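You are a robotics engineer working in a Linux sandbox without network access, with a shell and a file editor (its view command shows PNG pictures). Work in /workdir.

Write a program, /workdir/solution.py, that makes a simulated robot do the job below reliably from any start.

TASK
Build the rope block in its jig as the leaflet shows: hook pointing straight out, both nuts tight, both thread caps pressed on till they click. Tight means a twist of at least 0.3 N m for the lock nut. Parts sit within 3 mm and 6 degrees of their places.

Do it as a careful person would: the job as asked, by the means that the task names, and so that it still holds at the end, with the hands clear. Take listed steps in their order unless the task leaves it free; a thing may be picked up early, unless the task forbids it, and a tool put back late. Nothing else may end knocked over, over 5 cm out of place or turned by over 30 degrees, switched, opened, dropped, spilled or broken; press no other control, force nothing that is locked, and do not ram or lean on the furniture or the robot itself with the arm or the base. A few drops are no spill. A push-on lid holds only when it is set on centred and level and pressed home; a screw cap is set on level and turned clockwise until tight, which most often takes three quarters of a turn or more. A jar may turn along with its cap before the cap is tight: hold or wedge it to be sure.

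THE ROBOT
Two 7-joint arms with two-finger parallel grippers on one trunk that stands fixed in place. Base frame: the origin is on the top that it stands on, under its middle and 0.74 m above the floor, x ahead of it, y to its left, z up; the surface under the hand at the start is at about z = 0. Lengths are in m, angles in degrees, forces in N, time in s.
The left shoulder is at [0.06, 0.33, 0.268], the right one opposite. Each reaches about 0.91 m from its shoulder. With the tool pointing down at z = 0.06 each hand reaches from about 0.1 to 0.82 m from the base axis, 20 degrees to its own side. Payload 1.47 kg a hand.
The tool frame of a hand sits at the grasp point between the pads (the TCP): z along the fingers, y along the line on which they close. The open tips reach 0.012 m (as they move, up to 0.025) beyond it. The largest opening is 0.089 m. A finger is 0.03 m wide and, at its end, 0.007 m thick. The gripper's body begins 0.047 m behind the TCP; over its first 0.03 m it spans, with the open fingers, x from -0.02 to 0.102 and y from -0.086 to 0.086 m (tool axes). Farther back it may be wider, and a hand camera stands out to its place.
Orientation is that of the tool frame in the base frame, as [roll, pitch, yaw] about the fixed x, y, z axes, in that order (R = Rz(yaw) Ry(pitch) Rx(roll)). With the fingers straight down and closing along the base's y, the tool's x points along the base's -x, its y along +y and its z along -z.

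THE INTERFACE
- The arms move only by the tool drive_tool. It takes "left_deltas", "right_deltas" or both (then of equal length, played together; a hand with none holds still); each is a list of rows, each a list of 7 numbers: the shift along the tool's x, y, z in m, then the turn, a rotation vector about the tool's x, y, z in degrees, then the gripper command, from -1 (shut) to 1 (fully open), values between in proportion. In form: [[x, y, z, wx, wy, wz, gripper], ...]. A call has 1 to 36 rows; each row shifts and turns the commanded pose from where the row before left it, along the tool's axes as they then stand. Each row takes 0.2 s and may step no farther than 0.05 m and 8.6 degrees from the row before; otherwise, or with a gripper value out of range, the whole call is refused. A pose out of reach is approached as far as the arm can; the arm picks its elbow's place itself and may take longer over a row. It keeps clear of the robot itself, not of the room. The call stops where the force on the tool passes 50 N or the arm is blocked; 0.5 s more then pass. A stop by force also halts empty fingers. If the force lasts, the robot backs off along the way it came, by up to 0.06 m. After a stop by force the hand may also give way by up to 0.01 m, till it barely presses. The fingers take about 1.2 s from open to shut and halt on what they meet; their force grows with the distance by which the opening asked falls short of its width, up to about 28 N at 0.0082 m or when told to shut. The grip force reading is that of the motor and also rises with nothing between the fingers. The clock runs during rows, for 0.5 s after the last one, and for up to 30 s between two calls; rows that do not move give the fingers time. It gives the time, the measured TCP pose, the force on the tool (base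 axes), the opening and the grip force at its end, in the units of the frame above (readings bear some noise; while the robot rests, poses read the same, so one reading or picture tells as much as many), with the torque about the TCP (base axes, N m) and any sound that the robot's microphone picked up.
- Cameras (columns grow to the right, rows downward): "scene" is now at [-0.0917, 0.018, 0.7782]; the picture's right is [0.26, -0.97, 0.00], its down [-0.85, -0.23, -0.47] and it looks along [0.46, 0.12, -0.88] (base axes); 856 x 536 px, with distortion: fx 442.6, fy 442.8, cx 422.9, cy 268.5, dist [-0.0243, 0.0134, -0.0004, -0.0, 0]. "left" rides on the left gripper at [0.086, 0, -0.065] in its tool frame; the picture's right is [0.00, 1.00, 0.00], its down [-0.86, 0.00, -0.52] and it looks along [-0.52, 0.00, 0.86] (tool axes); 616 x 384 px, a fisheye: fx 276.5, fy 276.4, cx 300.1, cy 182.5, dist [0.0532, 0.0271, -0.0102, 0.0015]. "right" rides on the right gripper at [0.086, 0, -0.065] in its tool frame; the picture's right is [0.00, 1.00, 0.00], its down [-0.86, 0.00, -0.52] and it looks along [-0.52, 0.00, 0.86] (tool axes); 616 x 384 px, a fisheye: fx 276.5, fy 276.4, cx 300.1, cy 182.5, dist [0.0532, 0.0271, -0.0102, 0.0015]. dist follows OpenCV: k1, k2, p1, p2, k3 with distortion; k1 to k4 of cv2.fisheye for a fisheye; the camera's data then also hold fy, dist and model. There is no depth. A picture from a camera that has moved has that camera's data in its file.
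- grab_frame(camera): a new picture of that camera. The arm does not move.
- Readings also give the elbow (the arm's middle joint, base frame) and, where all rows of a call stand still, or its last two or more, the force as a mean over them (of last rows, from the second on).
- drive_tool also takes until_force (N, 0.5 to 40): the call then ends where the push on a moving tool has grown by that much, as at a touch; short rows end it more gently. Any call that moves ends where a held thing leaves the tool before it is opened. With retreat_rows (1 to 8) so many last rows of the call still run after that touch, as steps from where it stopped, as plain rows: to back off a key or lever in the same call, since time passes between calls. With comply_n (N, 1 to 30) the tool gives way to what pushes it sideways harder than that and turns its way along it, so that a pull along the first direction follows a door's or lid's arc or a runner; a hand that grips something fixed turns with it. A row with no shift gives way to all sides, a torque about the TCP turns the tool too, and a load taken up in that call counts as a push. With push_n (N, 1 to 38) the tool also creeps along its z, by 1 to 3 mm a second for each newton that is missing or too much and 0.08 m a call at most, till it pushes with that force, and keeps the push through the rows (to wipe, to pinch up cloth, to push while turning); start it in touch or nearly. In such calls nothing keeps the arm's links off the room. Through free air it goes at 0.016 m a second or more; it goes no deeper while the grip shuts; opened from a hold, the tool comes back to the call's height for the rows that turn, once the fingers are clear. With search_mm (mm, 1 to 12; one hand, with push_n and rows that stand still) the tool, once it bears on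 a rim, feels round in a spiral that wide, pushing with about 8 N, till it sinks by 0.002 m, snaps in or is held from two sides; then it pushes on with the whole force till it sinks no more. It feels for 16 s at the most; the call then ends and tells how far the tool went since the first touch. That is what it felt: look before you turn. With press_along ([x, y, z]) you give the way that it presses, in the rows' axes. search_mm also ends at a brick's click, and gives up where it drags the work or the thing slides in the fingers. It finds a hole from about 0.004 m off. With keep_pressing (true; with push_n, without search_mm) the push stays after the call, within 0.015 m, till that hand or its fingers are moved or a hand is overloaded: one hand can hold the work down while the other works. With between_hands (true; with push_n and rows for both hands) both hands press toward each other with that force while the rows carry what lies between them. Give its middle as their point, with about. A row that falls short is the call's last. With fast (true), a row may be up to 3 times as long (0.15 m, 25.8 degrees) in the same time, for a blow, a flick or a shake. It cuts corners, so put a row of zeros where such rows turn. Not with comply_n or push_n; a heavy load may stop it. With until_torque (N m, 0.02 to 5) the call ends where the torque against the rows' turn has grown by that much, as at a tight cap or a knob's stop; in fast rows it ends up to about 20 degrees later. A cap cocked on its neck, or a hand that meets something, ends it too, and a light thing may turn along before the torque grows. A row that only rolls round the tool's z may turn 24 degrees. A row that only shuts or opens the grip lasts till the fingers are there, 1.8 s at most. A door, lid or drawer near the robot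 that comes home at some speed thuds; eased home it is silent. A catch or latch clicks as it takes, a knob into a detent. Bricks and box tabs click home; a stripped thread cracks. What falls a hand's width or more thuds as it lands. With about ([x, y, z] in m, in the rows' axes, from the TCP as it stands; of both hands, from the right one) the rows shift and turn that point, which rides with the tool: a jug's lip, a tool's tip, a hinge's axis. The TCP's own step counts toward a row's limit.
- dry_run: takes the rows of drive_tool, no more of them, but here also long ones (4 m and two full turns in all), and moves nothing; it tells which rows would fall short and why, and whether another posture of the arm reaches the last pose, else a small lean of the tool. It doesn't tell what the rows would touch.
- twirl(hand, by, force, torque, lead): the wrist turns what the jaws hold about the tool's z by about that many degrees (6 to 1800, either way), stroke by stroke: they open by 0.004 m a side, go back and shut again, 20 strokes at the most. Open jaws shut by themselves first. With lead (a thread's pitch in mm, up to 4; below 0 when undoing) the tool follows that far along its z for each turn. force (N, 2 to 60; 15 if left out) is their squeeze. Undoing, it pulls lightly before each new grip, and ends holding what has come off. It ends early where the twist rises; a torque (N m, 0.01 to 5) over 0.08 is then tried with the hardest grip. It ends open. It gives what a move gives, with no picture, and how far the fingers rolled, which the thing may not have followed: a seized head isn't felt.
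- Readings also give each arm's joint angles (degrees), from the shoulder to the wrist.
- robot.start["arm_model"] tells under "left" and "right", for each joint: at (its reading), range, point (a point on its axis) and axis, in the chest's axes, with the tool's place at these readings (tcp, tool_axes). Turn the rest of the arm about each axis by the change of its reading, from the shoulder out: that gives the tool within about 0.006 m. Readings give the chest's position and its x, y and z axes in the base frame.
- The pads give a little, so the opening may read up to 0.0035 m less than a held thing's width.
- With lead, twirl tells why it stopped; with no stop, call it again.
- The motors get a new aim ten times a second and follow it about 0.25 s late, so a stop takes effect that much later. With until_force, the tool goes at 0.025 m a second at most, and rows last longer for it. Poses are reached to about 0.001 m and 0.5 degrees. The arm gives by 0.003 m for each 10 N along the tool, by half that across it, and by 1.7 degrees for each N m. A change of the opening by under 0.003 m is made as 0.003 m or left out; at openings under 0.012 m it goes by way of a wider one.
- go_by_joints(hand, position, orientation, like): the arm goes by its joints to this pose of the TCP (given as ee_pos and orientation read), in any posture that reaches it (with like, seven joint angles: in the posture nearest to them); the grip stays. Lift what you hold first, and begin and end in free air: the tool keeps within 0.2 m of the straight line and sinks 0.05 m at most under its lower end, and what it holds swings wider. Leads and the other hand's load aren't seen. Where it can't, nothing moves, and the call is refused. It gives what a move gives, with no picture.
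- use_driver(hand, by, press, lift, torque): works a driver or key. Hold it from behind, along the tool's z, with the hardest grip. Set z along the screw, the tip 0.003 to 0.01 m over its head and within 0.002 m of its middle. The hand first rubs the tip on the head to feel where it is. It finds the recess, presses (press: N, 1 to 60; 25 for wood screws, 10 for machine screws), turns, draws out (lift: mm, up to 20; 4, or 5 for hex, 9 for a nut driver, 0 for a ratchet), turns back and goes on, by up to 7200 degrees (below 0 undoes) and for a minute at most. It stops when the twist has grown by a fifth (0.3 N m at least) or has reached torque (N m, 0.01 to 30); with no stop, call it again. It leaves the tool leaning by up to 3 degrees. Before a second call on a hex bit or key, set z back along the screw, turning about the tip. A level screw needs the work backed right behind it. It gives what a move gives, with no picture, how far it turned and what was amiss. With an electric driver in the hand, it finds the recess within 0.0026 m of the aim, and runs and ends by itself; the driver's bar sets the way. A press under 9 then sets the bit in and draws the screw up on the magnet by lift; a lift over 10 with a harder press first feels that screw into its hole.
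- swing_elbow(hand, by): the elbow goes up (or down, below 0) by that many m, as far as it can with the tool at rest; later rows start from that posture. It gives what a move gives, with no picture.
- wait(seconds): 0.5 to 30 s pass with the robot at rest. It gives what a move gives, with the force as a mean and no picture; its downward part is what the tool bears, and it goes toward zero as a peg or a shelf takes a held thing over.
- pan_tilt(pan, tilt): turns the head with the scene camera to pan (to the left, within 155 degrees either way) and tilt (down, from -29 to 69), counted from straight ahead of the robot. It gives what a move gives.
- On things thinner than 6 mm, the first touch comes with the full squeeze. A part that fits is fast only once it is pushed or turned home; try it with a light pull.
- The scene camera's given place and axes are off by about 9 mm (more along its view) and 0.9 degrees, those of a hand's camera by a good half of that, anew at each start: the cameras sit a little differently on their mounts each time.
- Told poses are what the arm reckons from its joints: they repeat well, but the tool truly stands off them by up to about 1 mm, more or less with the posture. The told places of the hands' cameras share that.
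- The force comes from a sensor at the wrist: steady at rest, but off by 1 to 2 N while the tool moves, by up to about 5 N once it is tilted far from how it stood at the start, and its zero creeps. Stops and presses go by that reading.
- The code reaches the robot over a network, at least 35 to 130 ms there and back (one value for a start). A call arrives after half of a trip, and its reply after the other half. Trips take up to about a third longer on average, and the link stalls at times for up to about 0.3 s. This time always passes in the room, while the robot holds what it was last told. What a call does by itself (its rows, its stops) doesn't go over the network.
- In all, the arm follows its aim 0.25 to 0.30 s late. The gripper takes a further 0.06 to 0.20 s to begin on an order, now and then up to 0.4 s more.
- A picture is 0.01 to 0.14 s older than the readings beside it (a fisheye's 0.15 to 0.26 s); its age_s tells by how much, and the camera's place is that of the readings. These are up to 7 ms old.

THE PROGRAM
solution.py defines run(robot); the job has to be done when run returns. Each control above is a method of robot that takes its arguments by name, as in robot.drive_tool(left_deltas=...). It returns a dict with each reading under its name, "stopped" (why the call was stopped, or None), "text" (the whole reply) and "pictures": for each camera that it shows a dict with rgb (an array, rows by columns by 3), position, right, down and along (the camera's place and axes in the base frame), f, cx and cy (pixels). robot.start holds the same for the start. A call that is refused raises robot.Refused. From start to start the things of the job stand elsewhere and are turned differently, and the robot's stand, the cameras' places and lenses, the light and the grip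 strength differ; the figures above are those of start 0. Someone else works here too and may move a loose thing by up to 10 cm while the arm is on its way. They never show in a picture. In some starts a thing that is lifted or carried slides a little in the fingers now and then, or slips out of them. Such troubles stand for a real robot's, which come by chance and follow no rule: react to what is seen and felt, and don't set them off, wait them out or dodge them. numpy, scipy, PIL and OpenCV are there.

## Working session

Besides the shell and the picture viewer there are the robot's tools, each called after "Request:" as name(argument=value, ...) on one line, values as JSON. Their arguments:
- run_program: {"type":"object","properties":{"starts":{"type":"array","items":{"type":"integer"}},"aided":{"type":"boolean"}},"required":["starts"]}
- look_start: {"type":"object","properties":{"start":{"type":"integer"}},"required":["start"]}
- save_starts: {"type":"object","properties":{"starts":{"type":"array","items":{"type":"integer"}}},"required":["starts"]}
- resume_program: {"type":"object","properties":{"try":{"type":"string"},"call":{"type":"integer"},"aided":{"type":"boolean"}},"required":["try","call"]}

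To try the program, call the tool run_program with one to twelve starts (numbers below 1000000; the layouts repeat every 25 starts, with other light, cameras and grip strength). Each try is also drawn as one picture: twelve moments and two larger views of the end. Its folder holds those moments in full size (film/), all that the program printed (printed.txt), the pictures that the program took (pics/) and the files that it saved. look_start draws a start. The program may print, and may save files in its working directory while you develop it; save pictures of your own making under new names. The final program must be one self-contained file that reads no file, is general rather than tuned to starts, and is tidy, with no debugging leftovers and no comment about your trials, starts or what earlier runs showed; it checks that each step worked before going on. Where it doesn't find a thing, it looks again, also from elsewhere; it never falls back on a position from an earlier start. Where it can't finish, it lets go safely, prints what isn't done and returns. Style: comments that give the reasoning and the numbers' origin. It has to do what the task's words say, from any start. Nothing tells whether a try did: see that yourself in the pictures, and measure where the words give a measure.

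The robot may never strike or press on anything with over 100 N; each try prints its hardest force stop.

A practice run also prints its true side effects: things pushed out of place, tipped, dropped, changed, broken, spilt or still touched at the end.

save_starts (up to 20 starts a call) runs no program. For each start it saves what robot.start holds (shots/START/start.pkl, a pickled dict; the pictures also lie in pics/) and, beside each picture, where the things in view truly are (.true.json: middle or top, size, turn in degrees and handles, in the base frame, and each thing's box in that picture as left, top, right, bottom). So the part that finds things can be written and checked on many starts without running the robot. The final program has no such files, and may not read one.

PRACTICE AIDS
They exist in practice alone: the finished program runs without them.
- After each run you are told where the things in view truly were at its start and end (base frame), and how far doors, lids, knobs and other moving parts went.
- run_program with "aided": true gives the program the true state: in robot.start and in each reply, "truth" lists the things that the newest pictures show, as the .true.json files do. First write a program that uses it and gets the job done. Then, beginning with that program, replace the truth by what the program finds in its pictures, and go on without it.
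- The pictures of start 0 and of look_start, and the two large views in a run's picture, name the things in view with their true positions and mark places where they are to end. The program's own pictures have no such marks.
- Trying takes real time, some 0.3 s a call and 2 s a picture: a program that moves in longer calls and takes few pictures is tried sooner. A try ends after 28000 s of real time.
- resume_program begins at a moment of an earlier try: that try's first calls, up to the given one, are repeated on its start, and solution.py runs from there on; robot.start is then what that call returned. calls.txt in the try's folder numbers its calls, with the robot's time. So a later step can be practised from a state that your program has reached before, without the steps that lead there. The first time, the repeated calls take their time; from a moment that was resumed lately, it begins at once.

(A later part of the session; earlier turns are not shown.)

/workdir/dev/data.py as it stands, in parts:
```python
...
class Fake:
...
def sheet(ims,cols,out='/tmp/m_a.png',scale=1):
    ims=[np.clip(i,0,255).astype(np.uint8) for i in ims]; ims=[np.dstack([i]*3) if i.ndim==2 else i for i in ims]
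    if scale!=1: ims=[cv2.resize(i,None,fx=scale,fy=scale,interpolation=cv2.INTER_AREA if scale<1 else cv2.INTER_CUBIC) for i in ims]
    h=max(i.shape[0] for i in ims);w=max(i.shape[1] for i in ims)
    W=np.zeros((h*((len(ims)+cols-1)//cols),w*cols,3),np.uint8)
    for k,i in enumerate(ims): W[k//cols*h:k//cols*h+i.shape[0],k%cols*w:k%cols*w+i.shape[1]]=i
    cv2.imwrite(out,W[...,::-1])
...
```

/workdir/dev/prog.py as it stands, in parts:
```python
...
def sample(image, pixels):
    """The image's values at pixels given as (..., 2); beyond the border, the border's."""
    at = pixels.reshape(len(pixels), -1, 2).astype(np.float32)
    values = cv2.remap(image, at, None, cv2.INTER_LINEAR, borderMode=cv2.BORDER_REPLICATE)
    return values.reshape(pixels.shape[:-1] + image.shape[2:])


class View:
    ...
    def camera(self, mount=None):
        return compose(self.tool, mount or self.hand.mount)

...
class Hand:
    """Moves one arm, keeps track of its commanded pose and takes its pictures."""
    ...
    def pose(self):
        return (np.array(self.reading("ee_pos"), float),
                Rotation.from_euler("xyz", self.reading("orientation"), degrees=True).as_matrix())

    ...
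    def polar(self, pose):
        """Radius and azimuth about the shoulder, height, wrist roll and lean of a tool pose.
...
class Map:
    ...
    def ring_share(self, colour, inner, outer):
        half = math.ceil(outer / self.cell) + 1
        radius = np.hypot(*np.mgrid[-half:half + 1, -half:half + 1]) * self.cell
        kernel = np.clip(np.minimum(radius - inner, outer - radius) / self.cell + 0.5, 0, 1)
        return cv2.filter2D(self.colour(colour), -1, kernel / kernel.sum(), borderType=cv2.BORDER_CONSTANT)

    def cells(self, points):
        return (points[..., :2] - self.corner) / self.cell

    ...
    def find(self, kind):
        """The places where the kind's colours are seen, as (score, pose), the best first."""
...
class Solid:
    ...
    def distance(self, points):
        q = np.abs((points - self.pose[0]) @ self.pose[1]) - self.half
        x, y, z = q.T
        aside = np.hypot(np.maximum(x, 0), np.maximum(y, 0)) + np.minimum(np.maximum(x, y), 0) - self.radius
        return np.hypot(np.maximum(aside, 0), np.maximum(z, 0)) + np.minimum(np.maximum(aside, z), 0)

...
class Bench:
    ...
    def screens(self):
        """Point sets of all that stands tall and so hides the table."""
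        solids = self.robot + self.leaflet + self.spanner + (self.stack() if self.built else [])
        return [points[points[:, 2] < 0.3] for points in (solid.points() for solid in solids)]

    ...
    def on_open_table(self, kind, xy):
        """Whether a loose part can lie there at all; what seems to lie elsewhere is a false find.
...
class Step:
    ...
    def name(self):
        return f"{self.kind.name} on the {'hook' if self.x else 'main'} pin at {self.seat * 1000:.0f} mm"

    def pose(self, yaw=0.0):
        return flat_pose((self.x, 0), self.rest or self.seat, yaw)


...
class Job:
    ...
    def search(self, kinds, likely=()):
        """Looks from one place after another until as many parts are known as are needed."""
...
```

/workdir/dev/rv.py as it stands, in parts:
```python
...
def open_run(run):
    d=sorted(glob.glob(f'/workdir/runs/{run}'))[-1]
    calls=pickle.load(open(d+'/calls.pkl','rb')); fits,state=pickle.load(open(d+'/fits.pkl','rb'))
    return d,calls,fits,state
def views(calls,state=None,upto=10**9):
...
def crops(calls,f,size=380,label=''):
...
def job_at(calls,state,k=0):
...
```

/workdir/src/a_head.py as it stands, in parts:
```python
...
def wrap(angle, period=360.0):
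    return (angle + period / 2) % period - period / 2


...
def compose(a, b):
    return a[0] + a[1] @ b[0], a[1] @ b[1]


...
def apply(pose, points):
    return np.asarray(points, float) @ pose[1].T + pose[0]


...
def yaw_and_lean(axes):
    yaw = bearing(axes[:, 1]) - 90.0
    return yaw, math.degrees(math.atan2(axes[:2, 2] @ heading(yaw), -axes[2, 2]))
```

Request:
resume_program(try="023_start210", call=459, aided=true)

```text
start 210: the program ran to its end; ended at 899 s after 53 calls; force stops 0; side effects: block nut0 is still touched; picture: runs/024_start210/film.png
truly, at the start (base frame, m): rope sheave middle [0.095, 0.093, 0.008], turned 107.0 degrees; rope sheave middle [0.195, 0.11, 0.008], turned 1.0 degrees; rope sheave middle [0.267, 0.337, 0.008], turned -81.0 degrees; divider plate middle [0.2, -0.273, 0.016], turned -90.0 degrees; black spacer middle [0.181, 0.34, 0.008], turned 19.0 degrees; divider plate middle [0.29, -0.273, 0.016], turned -90.0 degrees; black spacer middle [0.413, 0.225, 0.008], turned -148.0 degrees; top cheek plate middle [0.38, -0.273, 0.017], turned -90.0 degrees; brass hook bush middle [0.457, 0.033, 0.008], turned -3.0 degrees; lifting hook middle [0.328, 0.198, 0.008], turned 38.0 degrees; lock nut middle [0.419, -0.037, 0.006], turned -152.0 degrees; thread cap middle [0.479, -0.257, 0.008], turned 46.0 degrees; lock nut middle [0.048, -0.105, 0.006], turned 129.0 degrees; thread cap middle [0.161, 0.023, 0.008], turned 110.0 degrees; block leaflet middle [0.623, -0.012, 0.133], turned -89.0 degrees; pinned cheek plate middle [0.25, 0.004, 0.051], turned -90.0 degrees
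truly, at the end (base frame, m): rope sheave middle [0.25, 0.021, 0.04], turned 15.0 degrees; rope sheave middle [0.251, 0.021, 0.02], turned -4.0 degrees; rope sheave middle [0.251, 0.021, 0.06], turned -174.0 degrees; divider plate middle [0.25, 0.006, 0.05], turned -93.0 degrees; black spacer middle [0.248, -0.025, 0.06], turned -70.0 degrees; divider plate middle [0.25, 0.006, 0.03], turned -93.0 degrees; black spacer middle [0.248, -0.025, 0.02], turned 152.0 degrees; top cheek plate middle [0.25, 0.006, 0.071], turned -93.0 degrees; brass hook bush middle [0.248, -0.025, 0.04], turned -33.0 degrees; lifting hook middle [0.248, -0.059, 0.04], turned -92.0 degrees; lock nut middle [0.251, 0.021, 0.081], turned -114.0 degrees; thread cap middle [0.479, -0.257, 0.008], turned 46.0 degrees; lock nut middle [0.048, -0.105, 0.006], turned 129.0 degrees; thread cap middle [0.161, 0.023, 0.008], turned 110.0 degrees; pinned cheek plate middle [0.25, 0.005, 0.051], turned -93.0 degrees; block leaflet middle [0.623, -0.012, 0.133], turned -89.0 degrees
```

```bash
cd /workdir; cat runs/024*/log.txt | sed 's/ \[0\.[0-9]*, [-0-9.]*, \([0-9.]*\)\] w/ z\1 w/' | cut -c1-150
```

```text
start -89.3 z0.1038 w 0.0267 gf 0.1 Mz 0.01 F [-0.3, 0.0, 0.7] [-114.0] 
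shut -89.2 z0.1038 w 0.0176 gf 28.0 Mz 0.14 F [3.7, 0.1, 0.8] [-114.0] 
0 -91.8 z0.1039 w 0.0181 gf 28.1 Mz 0.36 F [4.7, 1.1, 0.5] [-114.0] 
1 -94.7 z0.1039 w 0.0183 gf 28.5 Mz 0.36 F [4.4, 1.4, 0.4] [-114.0] 
2 -97.6 z0.1039 w 0.0188 gf 27.4 Mz 0.28 F [4.3, 1.3, 0.7] [-114.0] 
3 -100.9 z0.1039 w 0.0192 gf 28.0 Mz 0.28 F [4.5, 2.3, 0.7] [-114.0] 
4 -103.9 z0.104 w 0.0192 gf 27.3 Mz 0.29 F [4.6, 0.8, 0.3] [-114.0] 
5 -106.6 z0.104 w 0.0192 gf 28.0 Mz 0.24 F [4.2, 0.3, 0.8] [-114.0] 
6 -109.8 z0.1042 w 0.0196 gf 28.4 Mz 0.22 F [4.6, 0.4, 0.6] [-114.0] 
7 -113.1 z0.1042 w 0.0196 gf 28.0 Mz 0.17 F [4.4, 0.6, 0.5] [-114.0] 
8 -116.1 z0.104 w 0.0196 gf 28.0 Mz 0.15 F [4.0, 0.1, 0.6] [-114.0] 
9 -119.1 z0.1044 w 0.0196 gf 27.9 Mz 0.11 F [4.3, -0.9, 0.7] [-114.0] 
10 -122.2 z0.1044 w 0.0192 gf 27.7 Mz 0.08 F [3.7, 1.1, 0.6] [-114.0] 
11 -125.2 z0.1043 w 0.0192 gf 27.9 Mz 0.06 F [4.2, -0.9, 0.2] [-114.0] 
12 -128.2 z0.1043 w 0.0188 gf 28.1 Mz 0.05 F [3.8, -0.8, 0.7] [-114.0] 
13 -131.3 z0.1043 w 0.0188 gf 28.1 Mz 0.01 F [4.0, -1.2, 0.5] [-114.0] 
14 -134.6 z0.1042 w 0.0183 gf 27.7 Mz -0.05 F [2.3, -2.6, 1.5] [-114.0] 
15 -137.3 z0.1042 w 0.0181 gf 27.7 Mz -0.06 F [2.5, -1.5, 0.5] [-114.0] 
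16 -140.5 z0.1041 w 0.0176 gf 27.9 Mz -0.11 F [2.8, 0.3, 0.7] [-113.0] 
17 -143.0 z0.1041 w 0.0168 gf 27.6 Mz 0.1 F [0.0, -0.1, 0.8] [-113.0] 
18 -145.5 z0.1041 w 0.0172 gf 27.4 Mz 0.36 F [2.1, -1.3, 0.7] [-114.0] 
19 -148.5 z0.1041 w 0.0176 gf 28.2 Mz 0.38 F [2.9, -2.6, 0.9] [-114.0] 
20 -151.9 z0.104 w 0.0181 gf 27.4 Mz 0.33 F [0.3, -2.6, 1.5] [-114.0] 
21 -154.5 z0.104 w 0.0183 gf 28.4 Mz 0.28 F [-0.5, -1.1, 0.9] [-114.0] 
open -155.1 z0.1041 w 0.0284 gf 0.2 Mz 0.01 F [-0.3, 0.5, 0.6] [-114.0] 
back -89.2 z0.1044 w 0.0284 gf 0.1 Mz 0.0 F [-0.3, 0.0, 0.7] [-114.0] 
shut -89.1 z0.1048 w 0.0176 gf 27.9 Mz 0.15 F [3.7, 0.4, 0.4] [-114.0] 
0 -91.6 z0.1046 w 0.0181 gf 27.6 Mz 0.35 F [4.5, 1.0, 0.2] [-114.0] 
1 -94.7 z0.1049 w 0.0183 gf 27.9 Mz 0.34 F [4.5, 1.4, 0.6] [-114.0] 
2 -97.7 z0.1048 w 0.0188 gf 28.4 Mz 0.32 F [4.4, 1.8, 0.6] [-114.0] 
3 -100.8 z0.1047 w 0.0192 gf 27.8 Mz 0.27 F [3.7, 0.5, 1.2] [-114.0] 
4 -103.8 z0.1045 w 0.0192 gf 28.0 Mz 0.26 F [5.1, 1.1, 0.3] [-114.0] 
5 -106.9 z0.1044 w 0.0192 gf 27.7 Mz 0.24 F [4.3, 1.0, 0.8] [-114.0] 
6 -109.9 z0.1046 w 0.0196 gf 27.6 Mz 0.21 F [4.0, 0.9, 0.6] [-114.0] 
7 -113.0 z0.1046 w 0.0196 gf 27.7 Mz 0.19 F [4.3, 1.2, 0.6] [-114.0] 
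8 -115.9 z0.1046 w 0.0196 gf 27.5 Mz 0.16 F [4.1, -0.3, 0.8] [-114.0] 
9 -119.2 z0.1045 w 0.0196 gf 28.2 Mz 0.11 F [2.4, -0.8, 0.7] [-114.0] 
10 -122.3 z0.1046 w 0.0192 gf 28.3 Mz 0.08 F [2.3, -0.6, 0.7] [-114.0] 
11 -124.9 z0.1046 w 0.0192 gf 27.9 Mz 0.06 F [2.6, -0.7, 0.5] [-114.0] 
12 -128.3 z0.1046 w 0.0188 gf 27.8 Mz 0.04 F [2.9, -0.7, 0.5] [-114.0] 
13 -131.3 z0.1046 w 0.0188 gf 28.2 Mz 0.01 F [2.2, -0.8, 0.5] [-114.0] 
14 -134.6 z0.1047 w 0.0183 gf 27.9 Mz -0.04 F [2.5, 0.2, 0.1] [-114.0] 
15 -137.5 z0.1047 w 0.0181 gf 27.7 Mz -0.06 F [2.0, -1.2, 0.7] [-114.0] 
16 -140.5 z0.1046 w 0.0176 gf 27.5 Mz -0.11 F [2.1, -1.2, 0.7] [-114.0] 
17 -143.1 z0.1046 w 0.0172 gf 27.4 Mz 0.02 F [1.3, -2.0, 1.2] [-114.0] 
18 -145.4 z0.1046 w 0.0172 gf 27.5 Mz 0.34 F [0.6, -0.8, 0.7] [-114.0] 
19 -148.7 z0.1046 w 0.0176 gf 28.1 Mz 0.35 F [2.0, 0.2, 0.5] [-114.0] 
20 -151.5 z0.1046 w 0.0181 gf 28.2 Mz 0.35 F [0.2, -0.1, 0.7] [-114.0] 
21 -154.6 z0.1046 w 0.0183 gf 27.4 Mz 0.34 F [-0.2, 0.0, 0.4] [-114.0] 
open -155.1 z0.1046 w 0.0284 gf 0.0 Mz 0.01 F [-0.3, 0.5, 0.5] [-114.0] 
back -89.2 z0.1039 w 0.0284 gf 0.1 Mz 0.01 F [-0.4, 0.0, 0.6] [-114.0] 
shut -89.0 z0.1043 w 0.0176 gf 28.2 Mz 0.15 F [3.4, 0.7, 0.2] [-114.0] 
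ut -148.6 z0.1041 w 0.0176 gf 27.3 Mz 0.38 F [0.4, -0.3, 0.5] [-114.0] 
wait -148.6 z0.1041 w 0.0176 gf 28.4 Mz 0.37 F [-0.2, -0.1, 0.7] [-114.0] 
```

```bash
cd /workdir/dev; cat > t18.py <<'E'
# insertions: measured offsets against the truth, and how they went
from rv import *
from t7 import true_pose,K
import re
for d in sorted(glob.glob(f'/workdir/runs/{sys.argv[1]}*')):
    try: d,calls,fits,state=open_run(d.split('/')[-1])
    except Exception: continue
    L=open(d+'/log.txt').read().splitlines()
    for k,f in enumerate(fits):
        if f['who']!='measure_held' or k+1>=len(fits) or fits[k+1]['who']!='measure_pins': continue
        g=fits[k+1]; low=[]
        for l in L[g['line']+1:]:
            m=re.search(r'lower (-?[\d.]+)',l)
            if not m: break
            low.append(round(float(m[1])))
        if len(low)<int(sys.argv[2]): continue
        step=[l for l in L[:f['line']] if '=====' in l][-1].split('===== ')[1]
        r=calls[f['calls'][0]][2]; h=calls[f['calls'][0]][1]['camera']
        rr=[c[2] for c in calls[:f['calls'][0]] if h+'_ee_pos' in c[2]][-1]
        tool=(np.array(rr[h+'_ee_pos']),Rotation.from_euler('xyz',rr[h+'_orientation'],degrees=True).as_matrix())
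        print(d[-8:],f['calls'][0],h[0],step[:5]+step[-5:-3],'lean',round(yaw_and_lean(tool[1])[1]),'held',L[f['line']].split('measure_held')[1],'pins',L[g['line']].split('measure_pins')[1],low)
E
python3 t18.py 023 2 | cut -c1-190
```

```text
start200 124 l space12 lean 0 held  [ 0.09 -0.03] -0.0 q 0.84 pins  [ 0.39 -0.55] 0.2 q 0.91 [52, 0]
start200 171 l sheav12 lean 0 held  [-0.56 -0.11] 0.0 q 0.72 pins  [0.11 0.23] 0.1 q 0.93 [45, 46, 27, 0]
start200 205 r divid28 lean 0 held  [ 0.89 -0.23] -1.8 q 0.59 pins  [-0.22  0.39] -0.3 q 0.87 [45, 44, 45, 43, 0]
start200 261 r brass32 lean 0 held  [ 0.07 -0.26] 0.0 q 0.73 pins  [-0.17 -0.06] 0.1 q 0.85 [39, 0]
start200 291 l sheav32 lean 0 held  [-0.14  0.31] -0.0 q 0.86 pins  [ 0.49 -0.82] 0.3 q 0.81 [40, 42, 40, 40, 41, 41, 41, 0]
start200 394 r divid48 lean 0 held  [ 0.19 -0.08] 0.1 q 0.98 pins  [-0.48  0.38] -0.3 q 0.88 [24, 26, 24, 24, 0]
start200 457 l sheav52 lean 10 held  [-0.7   0.19] 0.0 q 0.76 pins  [0.25 0.01] -0.2 q 0.79 [20, 21, 0]
start200 516 r lock 75 lean 0 held  [-0.35  0.03] -5.5 q 1.0 pins  [-0.1   0.29] 0.0 q 0.87 [10, 11, 0]
start203 375 l hook 32 lean 0 held  [ 0.27 -2.15] 1.3 q 0.81 pins  [ 0.08 -0.05] 0.0 q 0.78 [15, 15, 1]
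start203 465 l space52 lean 0 held  [-0.51 -0.22] -0.0 q 0.68 pins  [0.13 0.28] -0.0 q 0.78 [21, 21, 20, 20, 21, 21, 21, 0]
start203 616 l lock 75 lean 0 held  [-0.31  0.26] 11.7 q 0.88 pins  [-0.27 -0.08] 0.3 q 0.86 [10, 11, 10, -1]
start206 264 l sheav32 lean 0 held  [0.03 0.14] -0.0 q 0.69 pins  [ 0.23 -0.06] 0.0 q 0.87 [29, 9, 0]
start206 295 l hook 32 lean 0 held  [0.78 2.51] -3.3 q 0.66 pins  [-0.3   0.02] -0.1 q 0.84 [15, 15, 15, 15, 15, 15, 15, 15, 15, 14, 15, 14, 14]
start206 353 l hook 32 lean 0 held  [ 0.62 -2.53] 2.2 q 0.86 pins  [-0.55 -0.61] -0.4 q 0.88 [15, 15, 15, 15, 0]
start206 389 r divid48 lean 0 held  [ 0.6 -0.1] -0.3 q 0.99 pins  [ 0.08 -1.  ] -0.2 q 0.83 [24, 25, 23, 24, 0]
start206 521 r lock 75 lean 0 held  [-0.17 -0.16] -0.3 q 1.0 pins  [0.1  0.17] -0.0 q 0.83 [10, 12, -1]
start206 637 r threa88 lean 0 held  [-0.21 -0.15] 0.0 q 0.8 pins  [ 0.1  -2.94] 2.4 q 0.89 [5, 6, 0]
start207 279 l hook 32 lean 0 held  [0.07 3.38] -4.4 q 0.6 pins  [0.02 0.02] 0.1 q 0.94 [41, 15, 15, 15, 14, 15, 15, 15, 15, 14, 15, 14, 14]
start207 340 r hook 32 lean 0 held  [ 0.52 -1.55] 1.4 q 0.87 pins  [0.61 0.05] -1.1 q 0.84 [16, 16, 16, 15, 0]
start207 413 r space52 lean 0 held  [-0.04 -0.51] -0.0 q 0.85 pins  [-0.5  -0.19] 0.4 q 0.9 [20, 0]
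start207 499 l lock 75 lean 0 held  [-0.56  0.48] -12.6 q 0.83 pins  [ 0.04 -0.55] 0.0 q 0.89 [10, 11, 11, -1]
start207 548 r lock 75 lean 0 held  [-0.11  0.  ] -5.5 q 0.95 pins  [0.04 0.57] 0.1 q 0.86 [10, 11, 11, 11, 0]
start207 630 r threa88 lean 0 held  [ 0.65 -0.14] -0.0 q 0.89 pins  [-0.32  0.04] 0.3 q 0.86 [5, 6, 0]
start210 383 l sheav52 lean 0 held  [0.17 0.3 ] 0.0 q 0.67 pins  [-0.04 -0.27] -0.1 q 0.81 [13, 0]
start210 413 r top p68 lean 0 held  [-0.09  0.06] -0.2 q 0.98 pins  [0.19 0.07] 0.2 q 0.77 [5, 4, 4, 5, 0]
start213 303 l hook 32 lean 0 held  [ 0.37 -1.9 ] 1.5 q 0.81 pins  [-0.05  0.41] 0.1 q 0.88 [15, 15, 1]
start221 179 r divid28 lean 0 held  [ 0.6  -0.22] 0.3 q 0.84 pins  [-0.32 -0.47] 0.2 q 0.84 [42, 0]
3_start5 179 r divid28 lean 0 held  [ 0.78 -0.06] -1.2 q 0.63 pins  [ 0.51 -0.48] -0.1 q 0.87 [43, 42, 42, 44, -1]
3_start5 295 l hook 32 lean 0 held  [ 0.62 -2.06] 2.0 q 0.76 pins  [-0.4   0.25] -0.0 q 0.81 [15, 15, 15, 15, 15, 15, 14, 15, 15, 15, 14, 15, 13]
3_start5 392 r divid48 lean 0 held  [ 0.15 -0.08] -0.4 q 0.98 pins  [ 0.4  -0.21] -0.3 q 0.84 [24, 25, 0]
3_start5 421 r space52 lean 0 held  [0.5 1.6] 0.0 q 0.87 pins  [-0.13 -0.41] 0.7 q 0.81 [24, 24, 22, 23, 24, 23, 20, 1]
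```

```bash
cd /workdir/dev; cat > t19.py <<'E'
from rv import *
ims=[]
for run,c in (('023_start206',295),('023_start206',353),('023_start207',279),('023_start5',295),('023_start213',303),('023_start203',375)):
    d,calls,fits,state=open_run(run)
    f=[f for f in fits if f['who']=='measure_held' and f['calls'][0]==c][0]
    h=calls[c][1]['camera']; o=[]
    for i in range(c-16,c+12):
        r=calls[i][2]
        t=[t for t in r.get('truth',[]) if 'lifting' in t['name']]
        if t and h+'_ee_pos' in r and i in(c-12,c-11,c-10,c-9,c-1,c+2,c+3,c+5,c+9): t=t[0]; o.append((i-c,t['tilt'],round(wrap(t['yaw']-r[h+'_orientation'][2])),[round((z-r[h+'_ee_pos'][2])*1e3) for z in t['foot_top_z']],round(r[h+'_grip_width']*1e3,1)))
    print(run,o)
    ims+=crops(calls,f,size=420)
sheet(ims,3)
E
python3 t19.py
```

```text
023_start206 [(-11, 0, -40, [-50, -36], 21.5), (-10, 0, -40, [-26, -11], 21.5), (-9, 0, -38, [-26, -11], 13.9), (-1, 0, -38, [-26, -11], 13.9), (2, 0, -38, [-27, -11], 13.9), (3, 1, -38, [-27, -10], 13.9), (5, 1, -38, [-28, -10], 13.9), (9, 1, -38, [-28, -10], 13.9)]
023_start206 [(-11, 0, -39, [-51, -36], 21.5), (-10, 0, -39, [-27, -12], 21.5), (-9, 0, -37, [-27, -12], 14.5), (-1, 0, -37, [-27, -12], 14.5), (2, 0, -37, [-27, -11], 14.5), (3, 0, -37, [-27, -12], 14.5), (5, 0, -37, [-27, -12], 14.5), (9, 1, -37, [-28, -11], 14.5)]
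023_start207 [(-11, 0, -39, [-50, -35], 21.3), (-10, 0, -39, [-26, -11], 21.3), (-9, 0, -38, [-26, -11], 14.0), (-1, 0, -38, [-27, -11], 14.0), (2, 0, -38, [-26, -11], 14.0), (3, 2, -38, [-28, -10], 14.0), (5, 2, -38, [-28, -9], 14.5), (9, 2, -38, [-29, -10], 14.5)]
023_start5 [(-11, 0, -40, [-50, -35], 21.6), (-10, 0, -40, [-26, -11], 21.6), (-9, 0, -38, [-26, -11], 14.4), (-1, 0, -37, [-26, -11], 14.4), (2, 0, -37, [-26, -10], 14.4), (3, 1, -37, [-27, -9], 14.4), (5, 2, -37, [-27, -9], 14.4), (9, 2, -37, [-28, -9], 14.4)]
023_start213 [(-11, 0, -39, [-50, -35], 21.2), (-10, 0, -39, [-26, -10], 21.2), (-9, 0, -38, [-27, -12], 14.0), (-1, 0, -37, [-28, -12], 14.0), (2, 0, -38, [-27, -12], 14.0), (3, 2, -38, [-29, -11], 14.0), (5, 2, -38, [-29, -10], 14.0), (9, 0, -38, [-119, -104], 21.6)]
023_start203 [(-11, 0, -39, [-50, -35], 21.3), (-10, 0, -39, [-26, -12], 21.3), (-9, 0, -38, [-26, -12], 14.1), (-1, 0, -38, [-27, -12], 14.1), (2, 0, -38, [-26, -11], 14.1), (3, 2, -38, [-27, -10], 14.1), (5, 2, -38, [-28, -10], 14.1), (9, 0, -38, [-118, -103], 21.6)]
```

View /tmp/m_a.png

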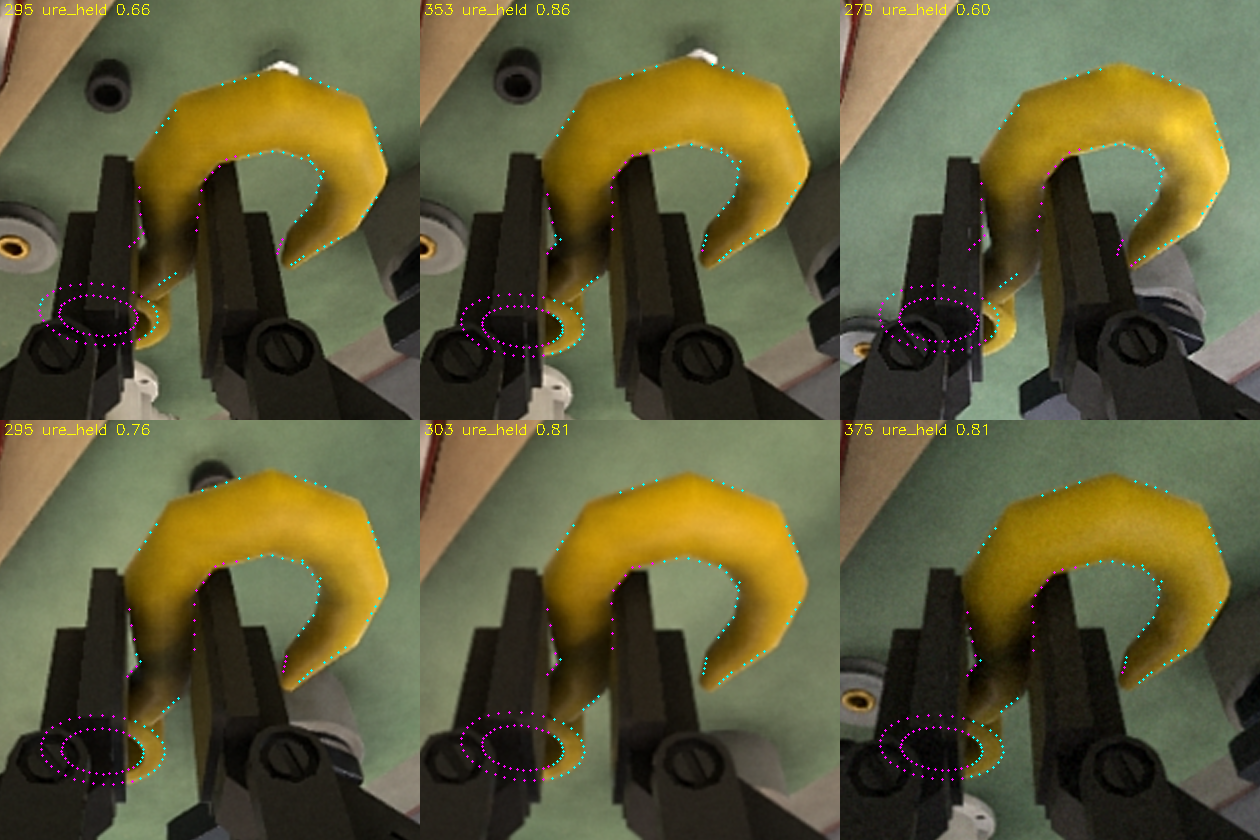

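```bash
cd /workdir/dev; cat > t20.py <<'E'
# where the tool stood when a part went on, relative to the first aim (tool axes, mm)
from rv import *
import re
R={}
for d in sorted(glob.glob(f'/workdir/runs/{sys.argv[1]}*')):
    try: d,calls,fits,state=open_run(d.split('/')[-1])
    except Exception: continue
    L=open(d+'/log.txt').read().splitlines()
    for k,f in enumerate(fits):
        if f['who']!='measure_held' or k+1>=len(fits) or fits[k+1]['who']!='measure_pins': continue
        g=fits[k+1]; low=[]
        for l in L[g['line']+1:]:
            m=re.search(r'\[(\d+) .*lower (-?[\d.]+)',l)
            if not m: break
            low.append((int(m[1]),float(m[2])))
        if not low or low[-1][1]>2: continue
        step=[l for l in L[:f['line']] if '=====' in l][-1].split('===== ')[1]; st=[s for s in STEPS if s.name()==step][0]
        h=calls[f['calls'][0]][1]['camera']
        def tool(c): rr=calls[c][2]; return (np.array(rr[h+'_ee_pos']),Rotation.from_euler('xyz',rr[h+'_orientation'],degrees=True).as_matrix())
        pin=apply(g['pose'],(st.x,0,0))
        e=[((compose(tool(c),f['pose'])[0]-pin)*[1,1,0])@tool(c)[1]*1e3 for c,_ in low]
        nom=(f['pose'][0]-f['start'][0])*1e3
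        R.setdefault(st.kind.name,[]).append((len(low),*e[0][:2],*e[-1][:2],*nom[:2]))
for n,a in R.items():
    a=np.array(a); ok=a[a[:,0]==1]; no=a[a[:,0]>1]
    print(n,len(ok),len(no),'first-try pos',ok[:,1:3].mean(0).round(2),ok[:,1:3].std(0).round(2),'held-nominal',a[:,5:].mean(0).round(2),a[:,5:].std(0).round(2))
    print('    missed at',no[:,1:3].round(1).tolist(),'\n    went at',no[:,3:5].round(1).tolist(),'\n    held',no[:,5:].round(1).tolist())
E
python3 t20.py '02[23]' 2>/dev/null
```

```text
spacer 17 4 first-try pos [-0.05  0.09] [0.36 0.3 ] held-nominal [-0.08  0.04] [0.49 0.19]
    missed at [[0.2, -0.5], [1.0, -0.8], [-0.4, -0.7], [0.0, 1.3]] 
    went at [[0.2, -1.0], [0.1, 0.2], [0.1, 0.0], [0.8, 0.0]] 
    held [[0.1, 0.0], [-0.4, 0.3], [-0.5, 0.1], [1.7, 0.1]]
sheave 24 5 first-try pos [-0.21  0.02] [0.37 0.29] held-nominal [-0.01 -0.1 ] [0.37 0.17]
    missed at [[-0.4, -0.1], [-0.5, 0.1], [-0.6, -0.2], [0.5, -0.7], [-0.1, 0.0]] 
    went at [[-0.6, -0.2], [-0.7, 0.5], [-0.6, 0.2], [0.2, 0.1], [0.3, -0.5]] 
    held [[-0.5, -0.2], [-0.3, 0.1], [-0.7, -0.0], [-0.0, -0.1], [0.2, -0.3]]
divider plate 14 6 first-try pos [-0.18 -0.18] [0.32 0.26] held-nominal [-0.37 -0.04] [0.34 0.12]
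    missed at [[0.3, -0.4], [-0.2, 0.2], [0.1, 0.2], [-0.2, -0.4], [0.0, -0.0], [-0.4, 0.2]] 
    went at [[-0.3, -0.8], [-0.6, 0.3], [0.2, 0.3], [0.2, 0.6], [-0.2, 0.1], [-0.1, -0.2]] 
    held [[-0.9, -0.2], [-0.2, -0.1], [-0.6, -0.1], [-0.6, -0.2], [-0.8, -0.1], [-0.1, -0.1]]
brass bush 10 1 first-try pos [-0.01 -0.05] [0.25 0.22] held-nominal [ 0.01 -0.09] [0.25 0.33]
    missed at [[-0.2, 0.2]] 
    went at [[0.1, 1.3]] 
    held [[-0.3, 0.1]]
hook 4 5 first-try pos [-0.61 -0.44] [0.78 0.45] held-nominal [-0.84  1.2 ] [0.81 1.56]
    missed at [[0.6, 0.3], [-0.1, 0.6], [-0.8, 0.1], [0.1, 0.1], [0.7, -0.1]] 
    went at [[-0.2, -0.6], [-0.5, 1.1], [-0.1, 0.2], [-0.5, 0.4], [-0.3, 0.8]] 
    held [[-1.2, 1.9], [-1.1, 1.8], [-1.1, 2.4], [0.6, -1.5], [-0.9, 1.7]]
top plate 6 1 first-try pos [-0.04 -0.17] [0.24 0.13] held-nominal [-0.1  -0.01] [0.42 0.11]
    missed at [[0.2, 0.0]] 
    went at [[-0.1, 0.1]] 
    held [[0.1, 0.1]]
lock nut 6 5 first-try pos [-0.38 -0.15] [0.34 0.19] held-nominal [-0.3  -0.05] [0.26 0.12]
    missed at [[-0.8, -0.1], [0.3, -0.4], [0.1, 0.1], [-0.2, -0.1], [-0.1, 0.1]] 
    went at [[-0.6, -0.2], [-0.8, 0.1], [-0.4, -0.6], [-1.2, 0.1], [-0.6, 0.7]] 
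    held [[-0.3, -0.2], [-0.4, -0.1], [-0.2, -0.2], [-0.7, -0.1], [0.0, -0.1]]
thread cap 4 2 first-try pos [-0.1   0.19] [0.25 0.26] held-nominal [0.03 0.1 ] [0.32 0.09]
    missed at [[0.3, 0.2], [0.3, 0.5]] 
    went at [[0.2, -0.4], [0.3, -0.3]] 
    held [[-0.3, 0.0], [0.7, 0.1]]
```

```bash
cd /workdir/dev; cat > t21.py <<'E'
from rv import *
import re
for d in sorted(glob.glob(f'/workdir/runs/{sys.argv[1]}*')):
    try: d,calls,fits,state=open_run(d.split('/')[-1])
    except Exception: continue
    H={n:Hand(Fake(calls[0][2]),n) for n in('left','right')}; seen=set()
    for i,(n,k,r) in enumerate(calls):
        if isinstance(r,dict) and 'left_ee_pos' in r:
            for h in H.values(): h.reply=r
        if n=='dry_run':
            t=r if isinstance(r,str) else r['text']
            if 'fall short' in t:
                h=H[list(k)[0][:-7]]; p=h.pose(); P=[]
                for row in list(k.values())[0]:
                    p=compose(p,(np.array(row[:3]),Rotation.from_rotvec(row[3:6],degrees=True).as_matrix())); P.append(p)
                m=re.search(r'\(row (\d+): (.*?); short by ([\d.]+)',t); q=P[int(m[1])-1]
                print(d[-8:],i,h.name[0],f'{m[1]}/{len(P)}',m[2][:45],m[3],q[0].round(2),h.polar(q)[3:].round(),'goal',P[-1][0].round(2),round(h.polar(P[-1])[0],2),re.search(r'row ([\d, ]+)\(',t)[1].split()[-1])
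E
python3 t21.py '023' | cut -c1-200; grep -v "fit" ../runs/023_start216/log.txt | sed -n '3,26p' | cut -c1-600 | grep -v look_at;  grep -A9 "===== hook" ../runs/023_start216/log.txt | cut -c1-150; grep "lower" ../runs/023_start216/log.txt | tail -7
```

```text
start200 224 r 7/11 the arm would meet the other arm 0.028 [0.12 0.17 0.19] [-23.  -8.] goal [0.12 0.23 0.11] 0.56 10
start216 113 r 2/6 the arm would meet the other arm 0.018 [0.06 0.14 0.32] [131.  -0.] goal [0.06 0.14 0.24] 0.47 5
start216 332 r 5/10 the arm would meet the other arm 0.023 [0.06 0.11 0.23] [84.  0.] goal [0.06 0.11 0.1 ] 0.44 9
start221 329 r 8/11 the arm would meet the other arm 0.013 [0.1  0.16 0.16] [-25.  -5.] goal [0.11 0.2  0.1 ] 0.53 10
start221 332 r 7/11 the arm would meet the other arm 0.024 [0.1  0.15 0.18] [-40.  -4.] goal [0.11 0.19 0.1 ] 0.53 10
start221 335 r 5/9 the arm would meet the other arm 0.018 [0.1  0.17 0.22] [-130.    6.] goal [0.11 0.19 0.12] 0.53 8
start221 338 r 5/9 the arm would meet the other arm 0.022 [0.1  0.17 0.22] [-145.    6.] goal [0.11 0.19 0.12] 0.53 8
start221 341 r 3/9 the arm would meet the other arm 0.011 [0.11 0.16 0.28] [155.   3.] goal [0.11 0.19 0.12] 0.53 8
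start221 344 r 3/9 the arm would meet the other arm 0.017 [0.11 0.16 0.28] [140.   3.] goal [0.11 0.19 0.12] 0.53 8
start221 352 l 4/5 joint 4, 7 at its end (1 is at the shoulder) 0.01 [0.11 0.19 0.05] [145. -12.] goal [0.11 0.19 0.03] 0.14 5
start221 357 r 4/10 the arm would meet the other arm 0.029 [0.1  0.17 0.26] [ 65. -12.] goal [0.1  0.19 0.1 ] 0.53 9
3_start5 446 r 4/9 the arm would meet the other arm 0.029 [0.06 0.18 0.26] [-150.    9.] goal [0.06 0.22 0.14] 0.55 8
3_start5 449 r 2/9 the arm would meet the other arm 0.018 [0.06 0.16 0.32] [150.   3.] goal [0.06 0.22 0.14] 0.55 8
3_start5 452 r 3/9 the arm would meet the other arm 0.029 [0.06 0.17 0.29] [-135.   20.] goal [0.06 0.22 0.14] 0.55 8
3_start5 455 r 5/10 the arm would meet the other arm 0.009 [0.07 0.18 0.23] [ 16. -40.] goal [0.07 0.21 0.1 ] 0.54 9
3_start5 458 r 3/10 the arm would meet the other arm 0.02 [0.07 0.17 0.29] [ 46. -40.] goal [0.07 0.21 0.1 ] 0.54 9
3_start5 461 r 4/10 the arm would meet the other arm 0.032 [0.07 0.17 0.26] [ 31. -40.] goal [0.07 0.21 0.1 ] 0.54 9
3_start5 464 r 2/10 the arm would meet the other arm 0.005 [0.07 0.16 0.32] [ 61. -40.] goal [0.07 0.21 0.1 ] 0.54 9
[194 332s] survey [('divid', 0.711, 0.047, 0.85), ('divid', 0.709, -0.064, 0.88), ('space', 0.468, -0.183, 0.99), ('sheav', 0.498, -0.116, 0.99), ('sheav', 0.237, 0.1, 0.98), ('sheav', 0.155, -0.257, 0.99), ('brass', 0.306, -0.14, 0.97), ('hook', 0.091, 0.093, 0.98), ('lock ', 0.394, 0.135, 1.0), ('lock ', 0.164, 0.255, 0.95), ('threa', 0.619, 0.025, 1.0), ('threa', 0.261, -0.026, 0.99), ('space', 0.321, 0.057, 0.91)]
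[194 332s] ===== spacer on the hook pin at 12 mm
[194 332s] choose spacer [ 0.468 -0.183] right [43, 20, 3, -5, 0]
[203 352s] lower -0.2 F[-0.9, -0.3, -0.5] M[0.04, -0.12, 0.01]
[329 554s] ===== hook on the hook pin at 32 mm
[329 554s] choose hook [0.091 0.093] right [44, 90, 3, 84, 0]
[332 560s] !! hook on the hook pin at 32 mm: the right arm cannot get there
[333 563s] choose hook [0.091 0.093] right [44, 90, 3, 84, 10]
[338 568s]    fit measure [-0.2  -0.67] -4.9 q 0.99
[338 568s] choose hook [0.09  0.092] right [44, 90, 3, 85, 10]
[342 572s]    fit measure [0.25 0.28] -0.2 q 0.99
[345 577s] lower 10.1 F[-1.0, -0.2, 0.3] M[0.03, -0.13, 0.02]
[345 577s] !! hook on the hook pin at 32 mm: the fingers met something beside the hook
[346 578s] choose hook [0.09  0.092] right [44, 90, 3, 85, 10]
[345 577s] lower 10.1 F[-1.0, -0.2, 0.3] M[0.03, -0.13, 0.02]
[353 586s] lower 10.2 F[-1.3, -0.6, -0.2] M[0.08, -0.18, 0.03]
[361 596s] lower 10.2 F[-1.9, -0.9, 3.4] M[-0.03, -0.12, -0.01]
[369 605s] lower 9.9 F[-1.4, -0.9, 2.2] M[0.01, -0.14, 0.02]
[381 619s] lower 10.3 F[-1.1, -0.2, -0.1] M[0.03, -0.15, 0.02]
[389 628s] lower 10.3 F[-1.5, -0.5, 0.5] M[0.06, -0.16, 0.02]
[397 638s] lower 10.2 F[-1.2, -0.3, 0.0] M[0.04, -0.17, 0.01]
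```

```bash
cd /workdir/dev; cat > t22.py <<'E'
from rv import *
d,calls,fits,state=open_run('023_start216'); H,V=views(calls,state,upto=195); j=job_at(calls,state); b=j.bench
ims=[]; c=np.array([.709,.129])
def shares(m,kind,xy):
    return [round(float(sample(m.ring_share(col,i,o),m.cells(np.array([xy])))[0]),2) for col,i,o,l in kind.colours]
m=Map(c-.15,c+.15,.00125)
for v in V.values():
    if v.call<=104: m.add(v,b.screens())
print('survey',shares(m,TOP_PLATE,c),[(round(s,2),p[0].round(3)) for s,p in m.find(TOP_PLATE)],b.on_open_table(TOP_PLATE,c),b.walls[0].distance(np.array([[*c,0]])))
ims.append(m.total/(m.weight[...,None]+1e-9)*110)
for v in V.values():
    e=v.camera()[0]
    if v.call>104 and math.dist(e[:2],c)<.3:
        m=Map(c-.15,c+.15,.00125).add(v,b.screens(),46); print(v.call,e.round(2),shares(m,TOP_PLATE,c),[(round(s,2),p[0].round(3)) for s,p in m.find(TOP_PLATE)])
        ims.append(m.total/(m.weight[...,None]+1e-9)*110)
sheet(ims,4,scale=1.3)
E
python3 t22.py
```

```text
survey [1.0, 0.59, 0.6] [(np.float64(0.76), array([0.708, 0.129, 0.014]))] True [0.36102137]
130 [0.45 0.07 0.31] [0.0, -0.0, 0.0] []
154 [0.68 0.05 0.31] [-0.0, 0.0, 0.13] []
161 [0.69 0.21 0.31] [0.36, 0.43, 0.41] []
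181 [0.66 0.37 0.3 ] [0.98, 0.57, 0.52] [(np.float64(0.66), array([0.706, 0.129, 0.014]))]
188 [ 0.62 -0.11  0.31] [0.75, 0.26, 0.22] []
```

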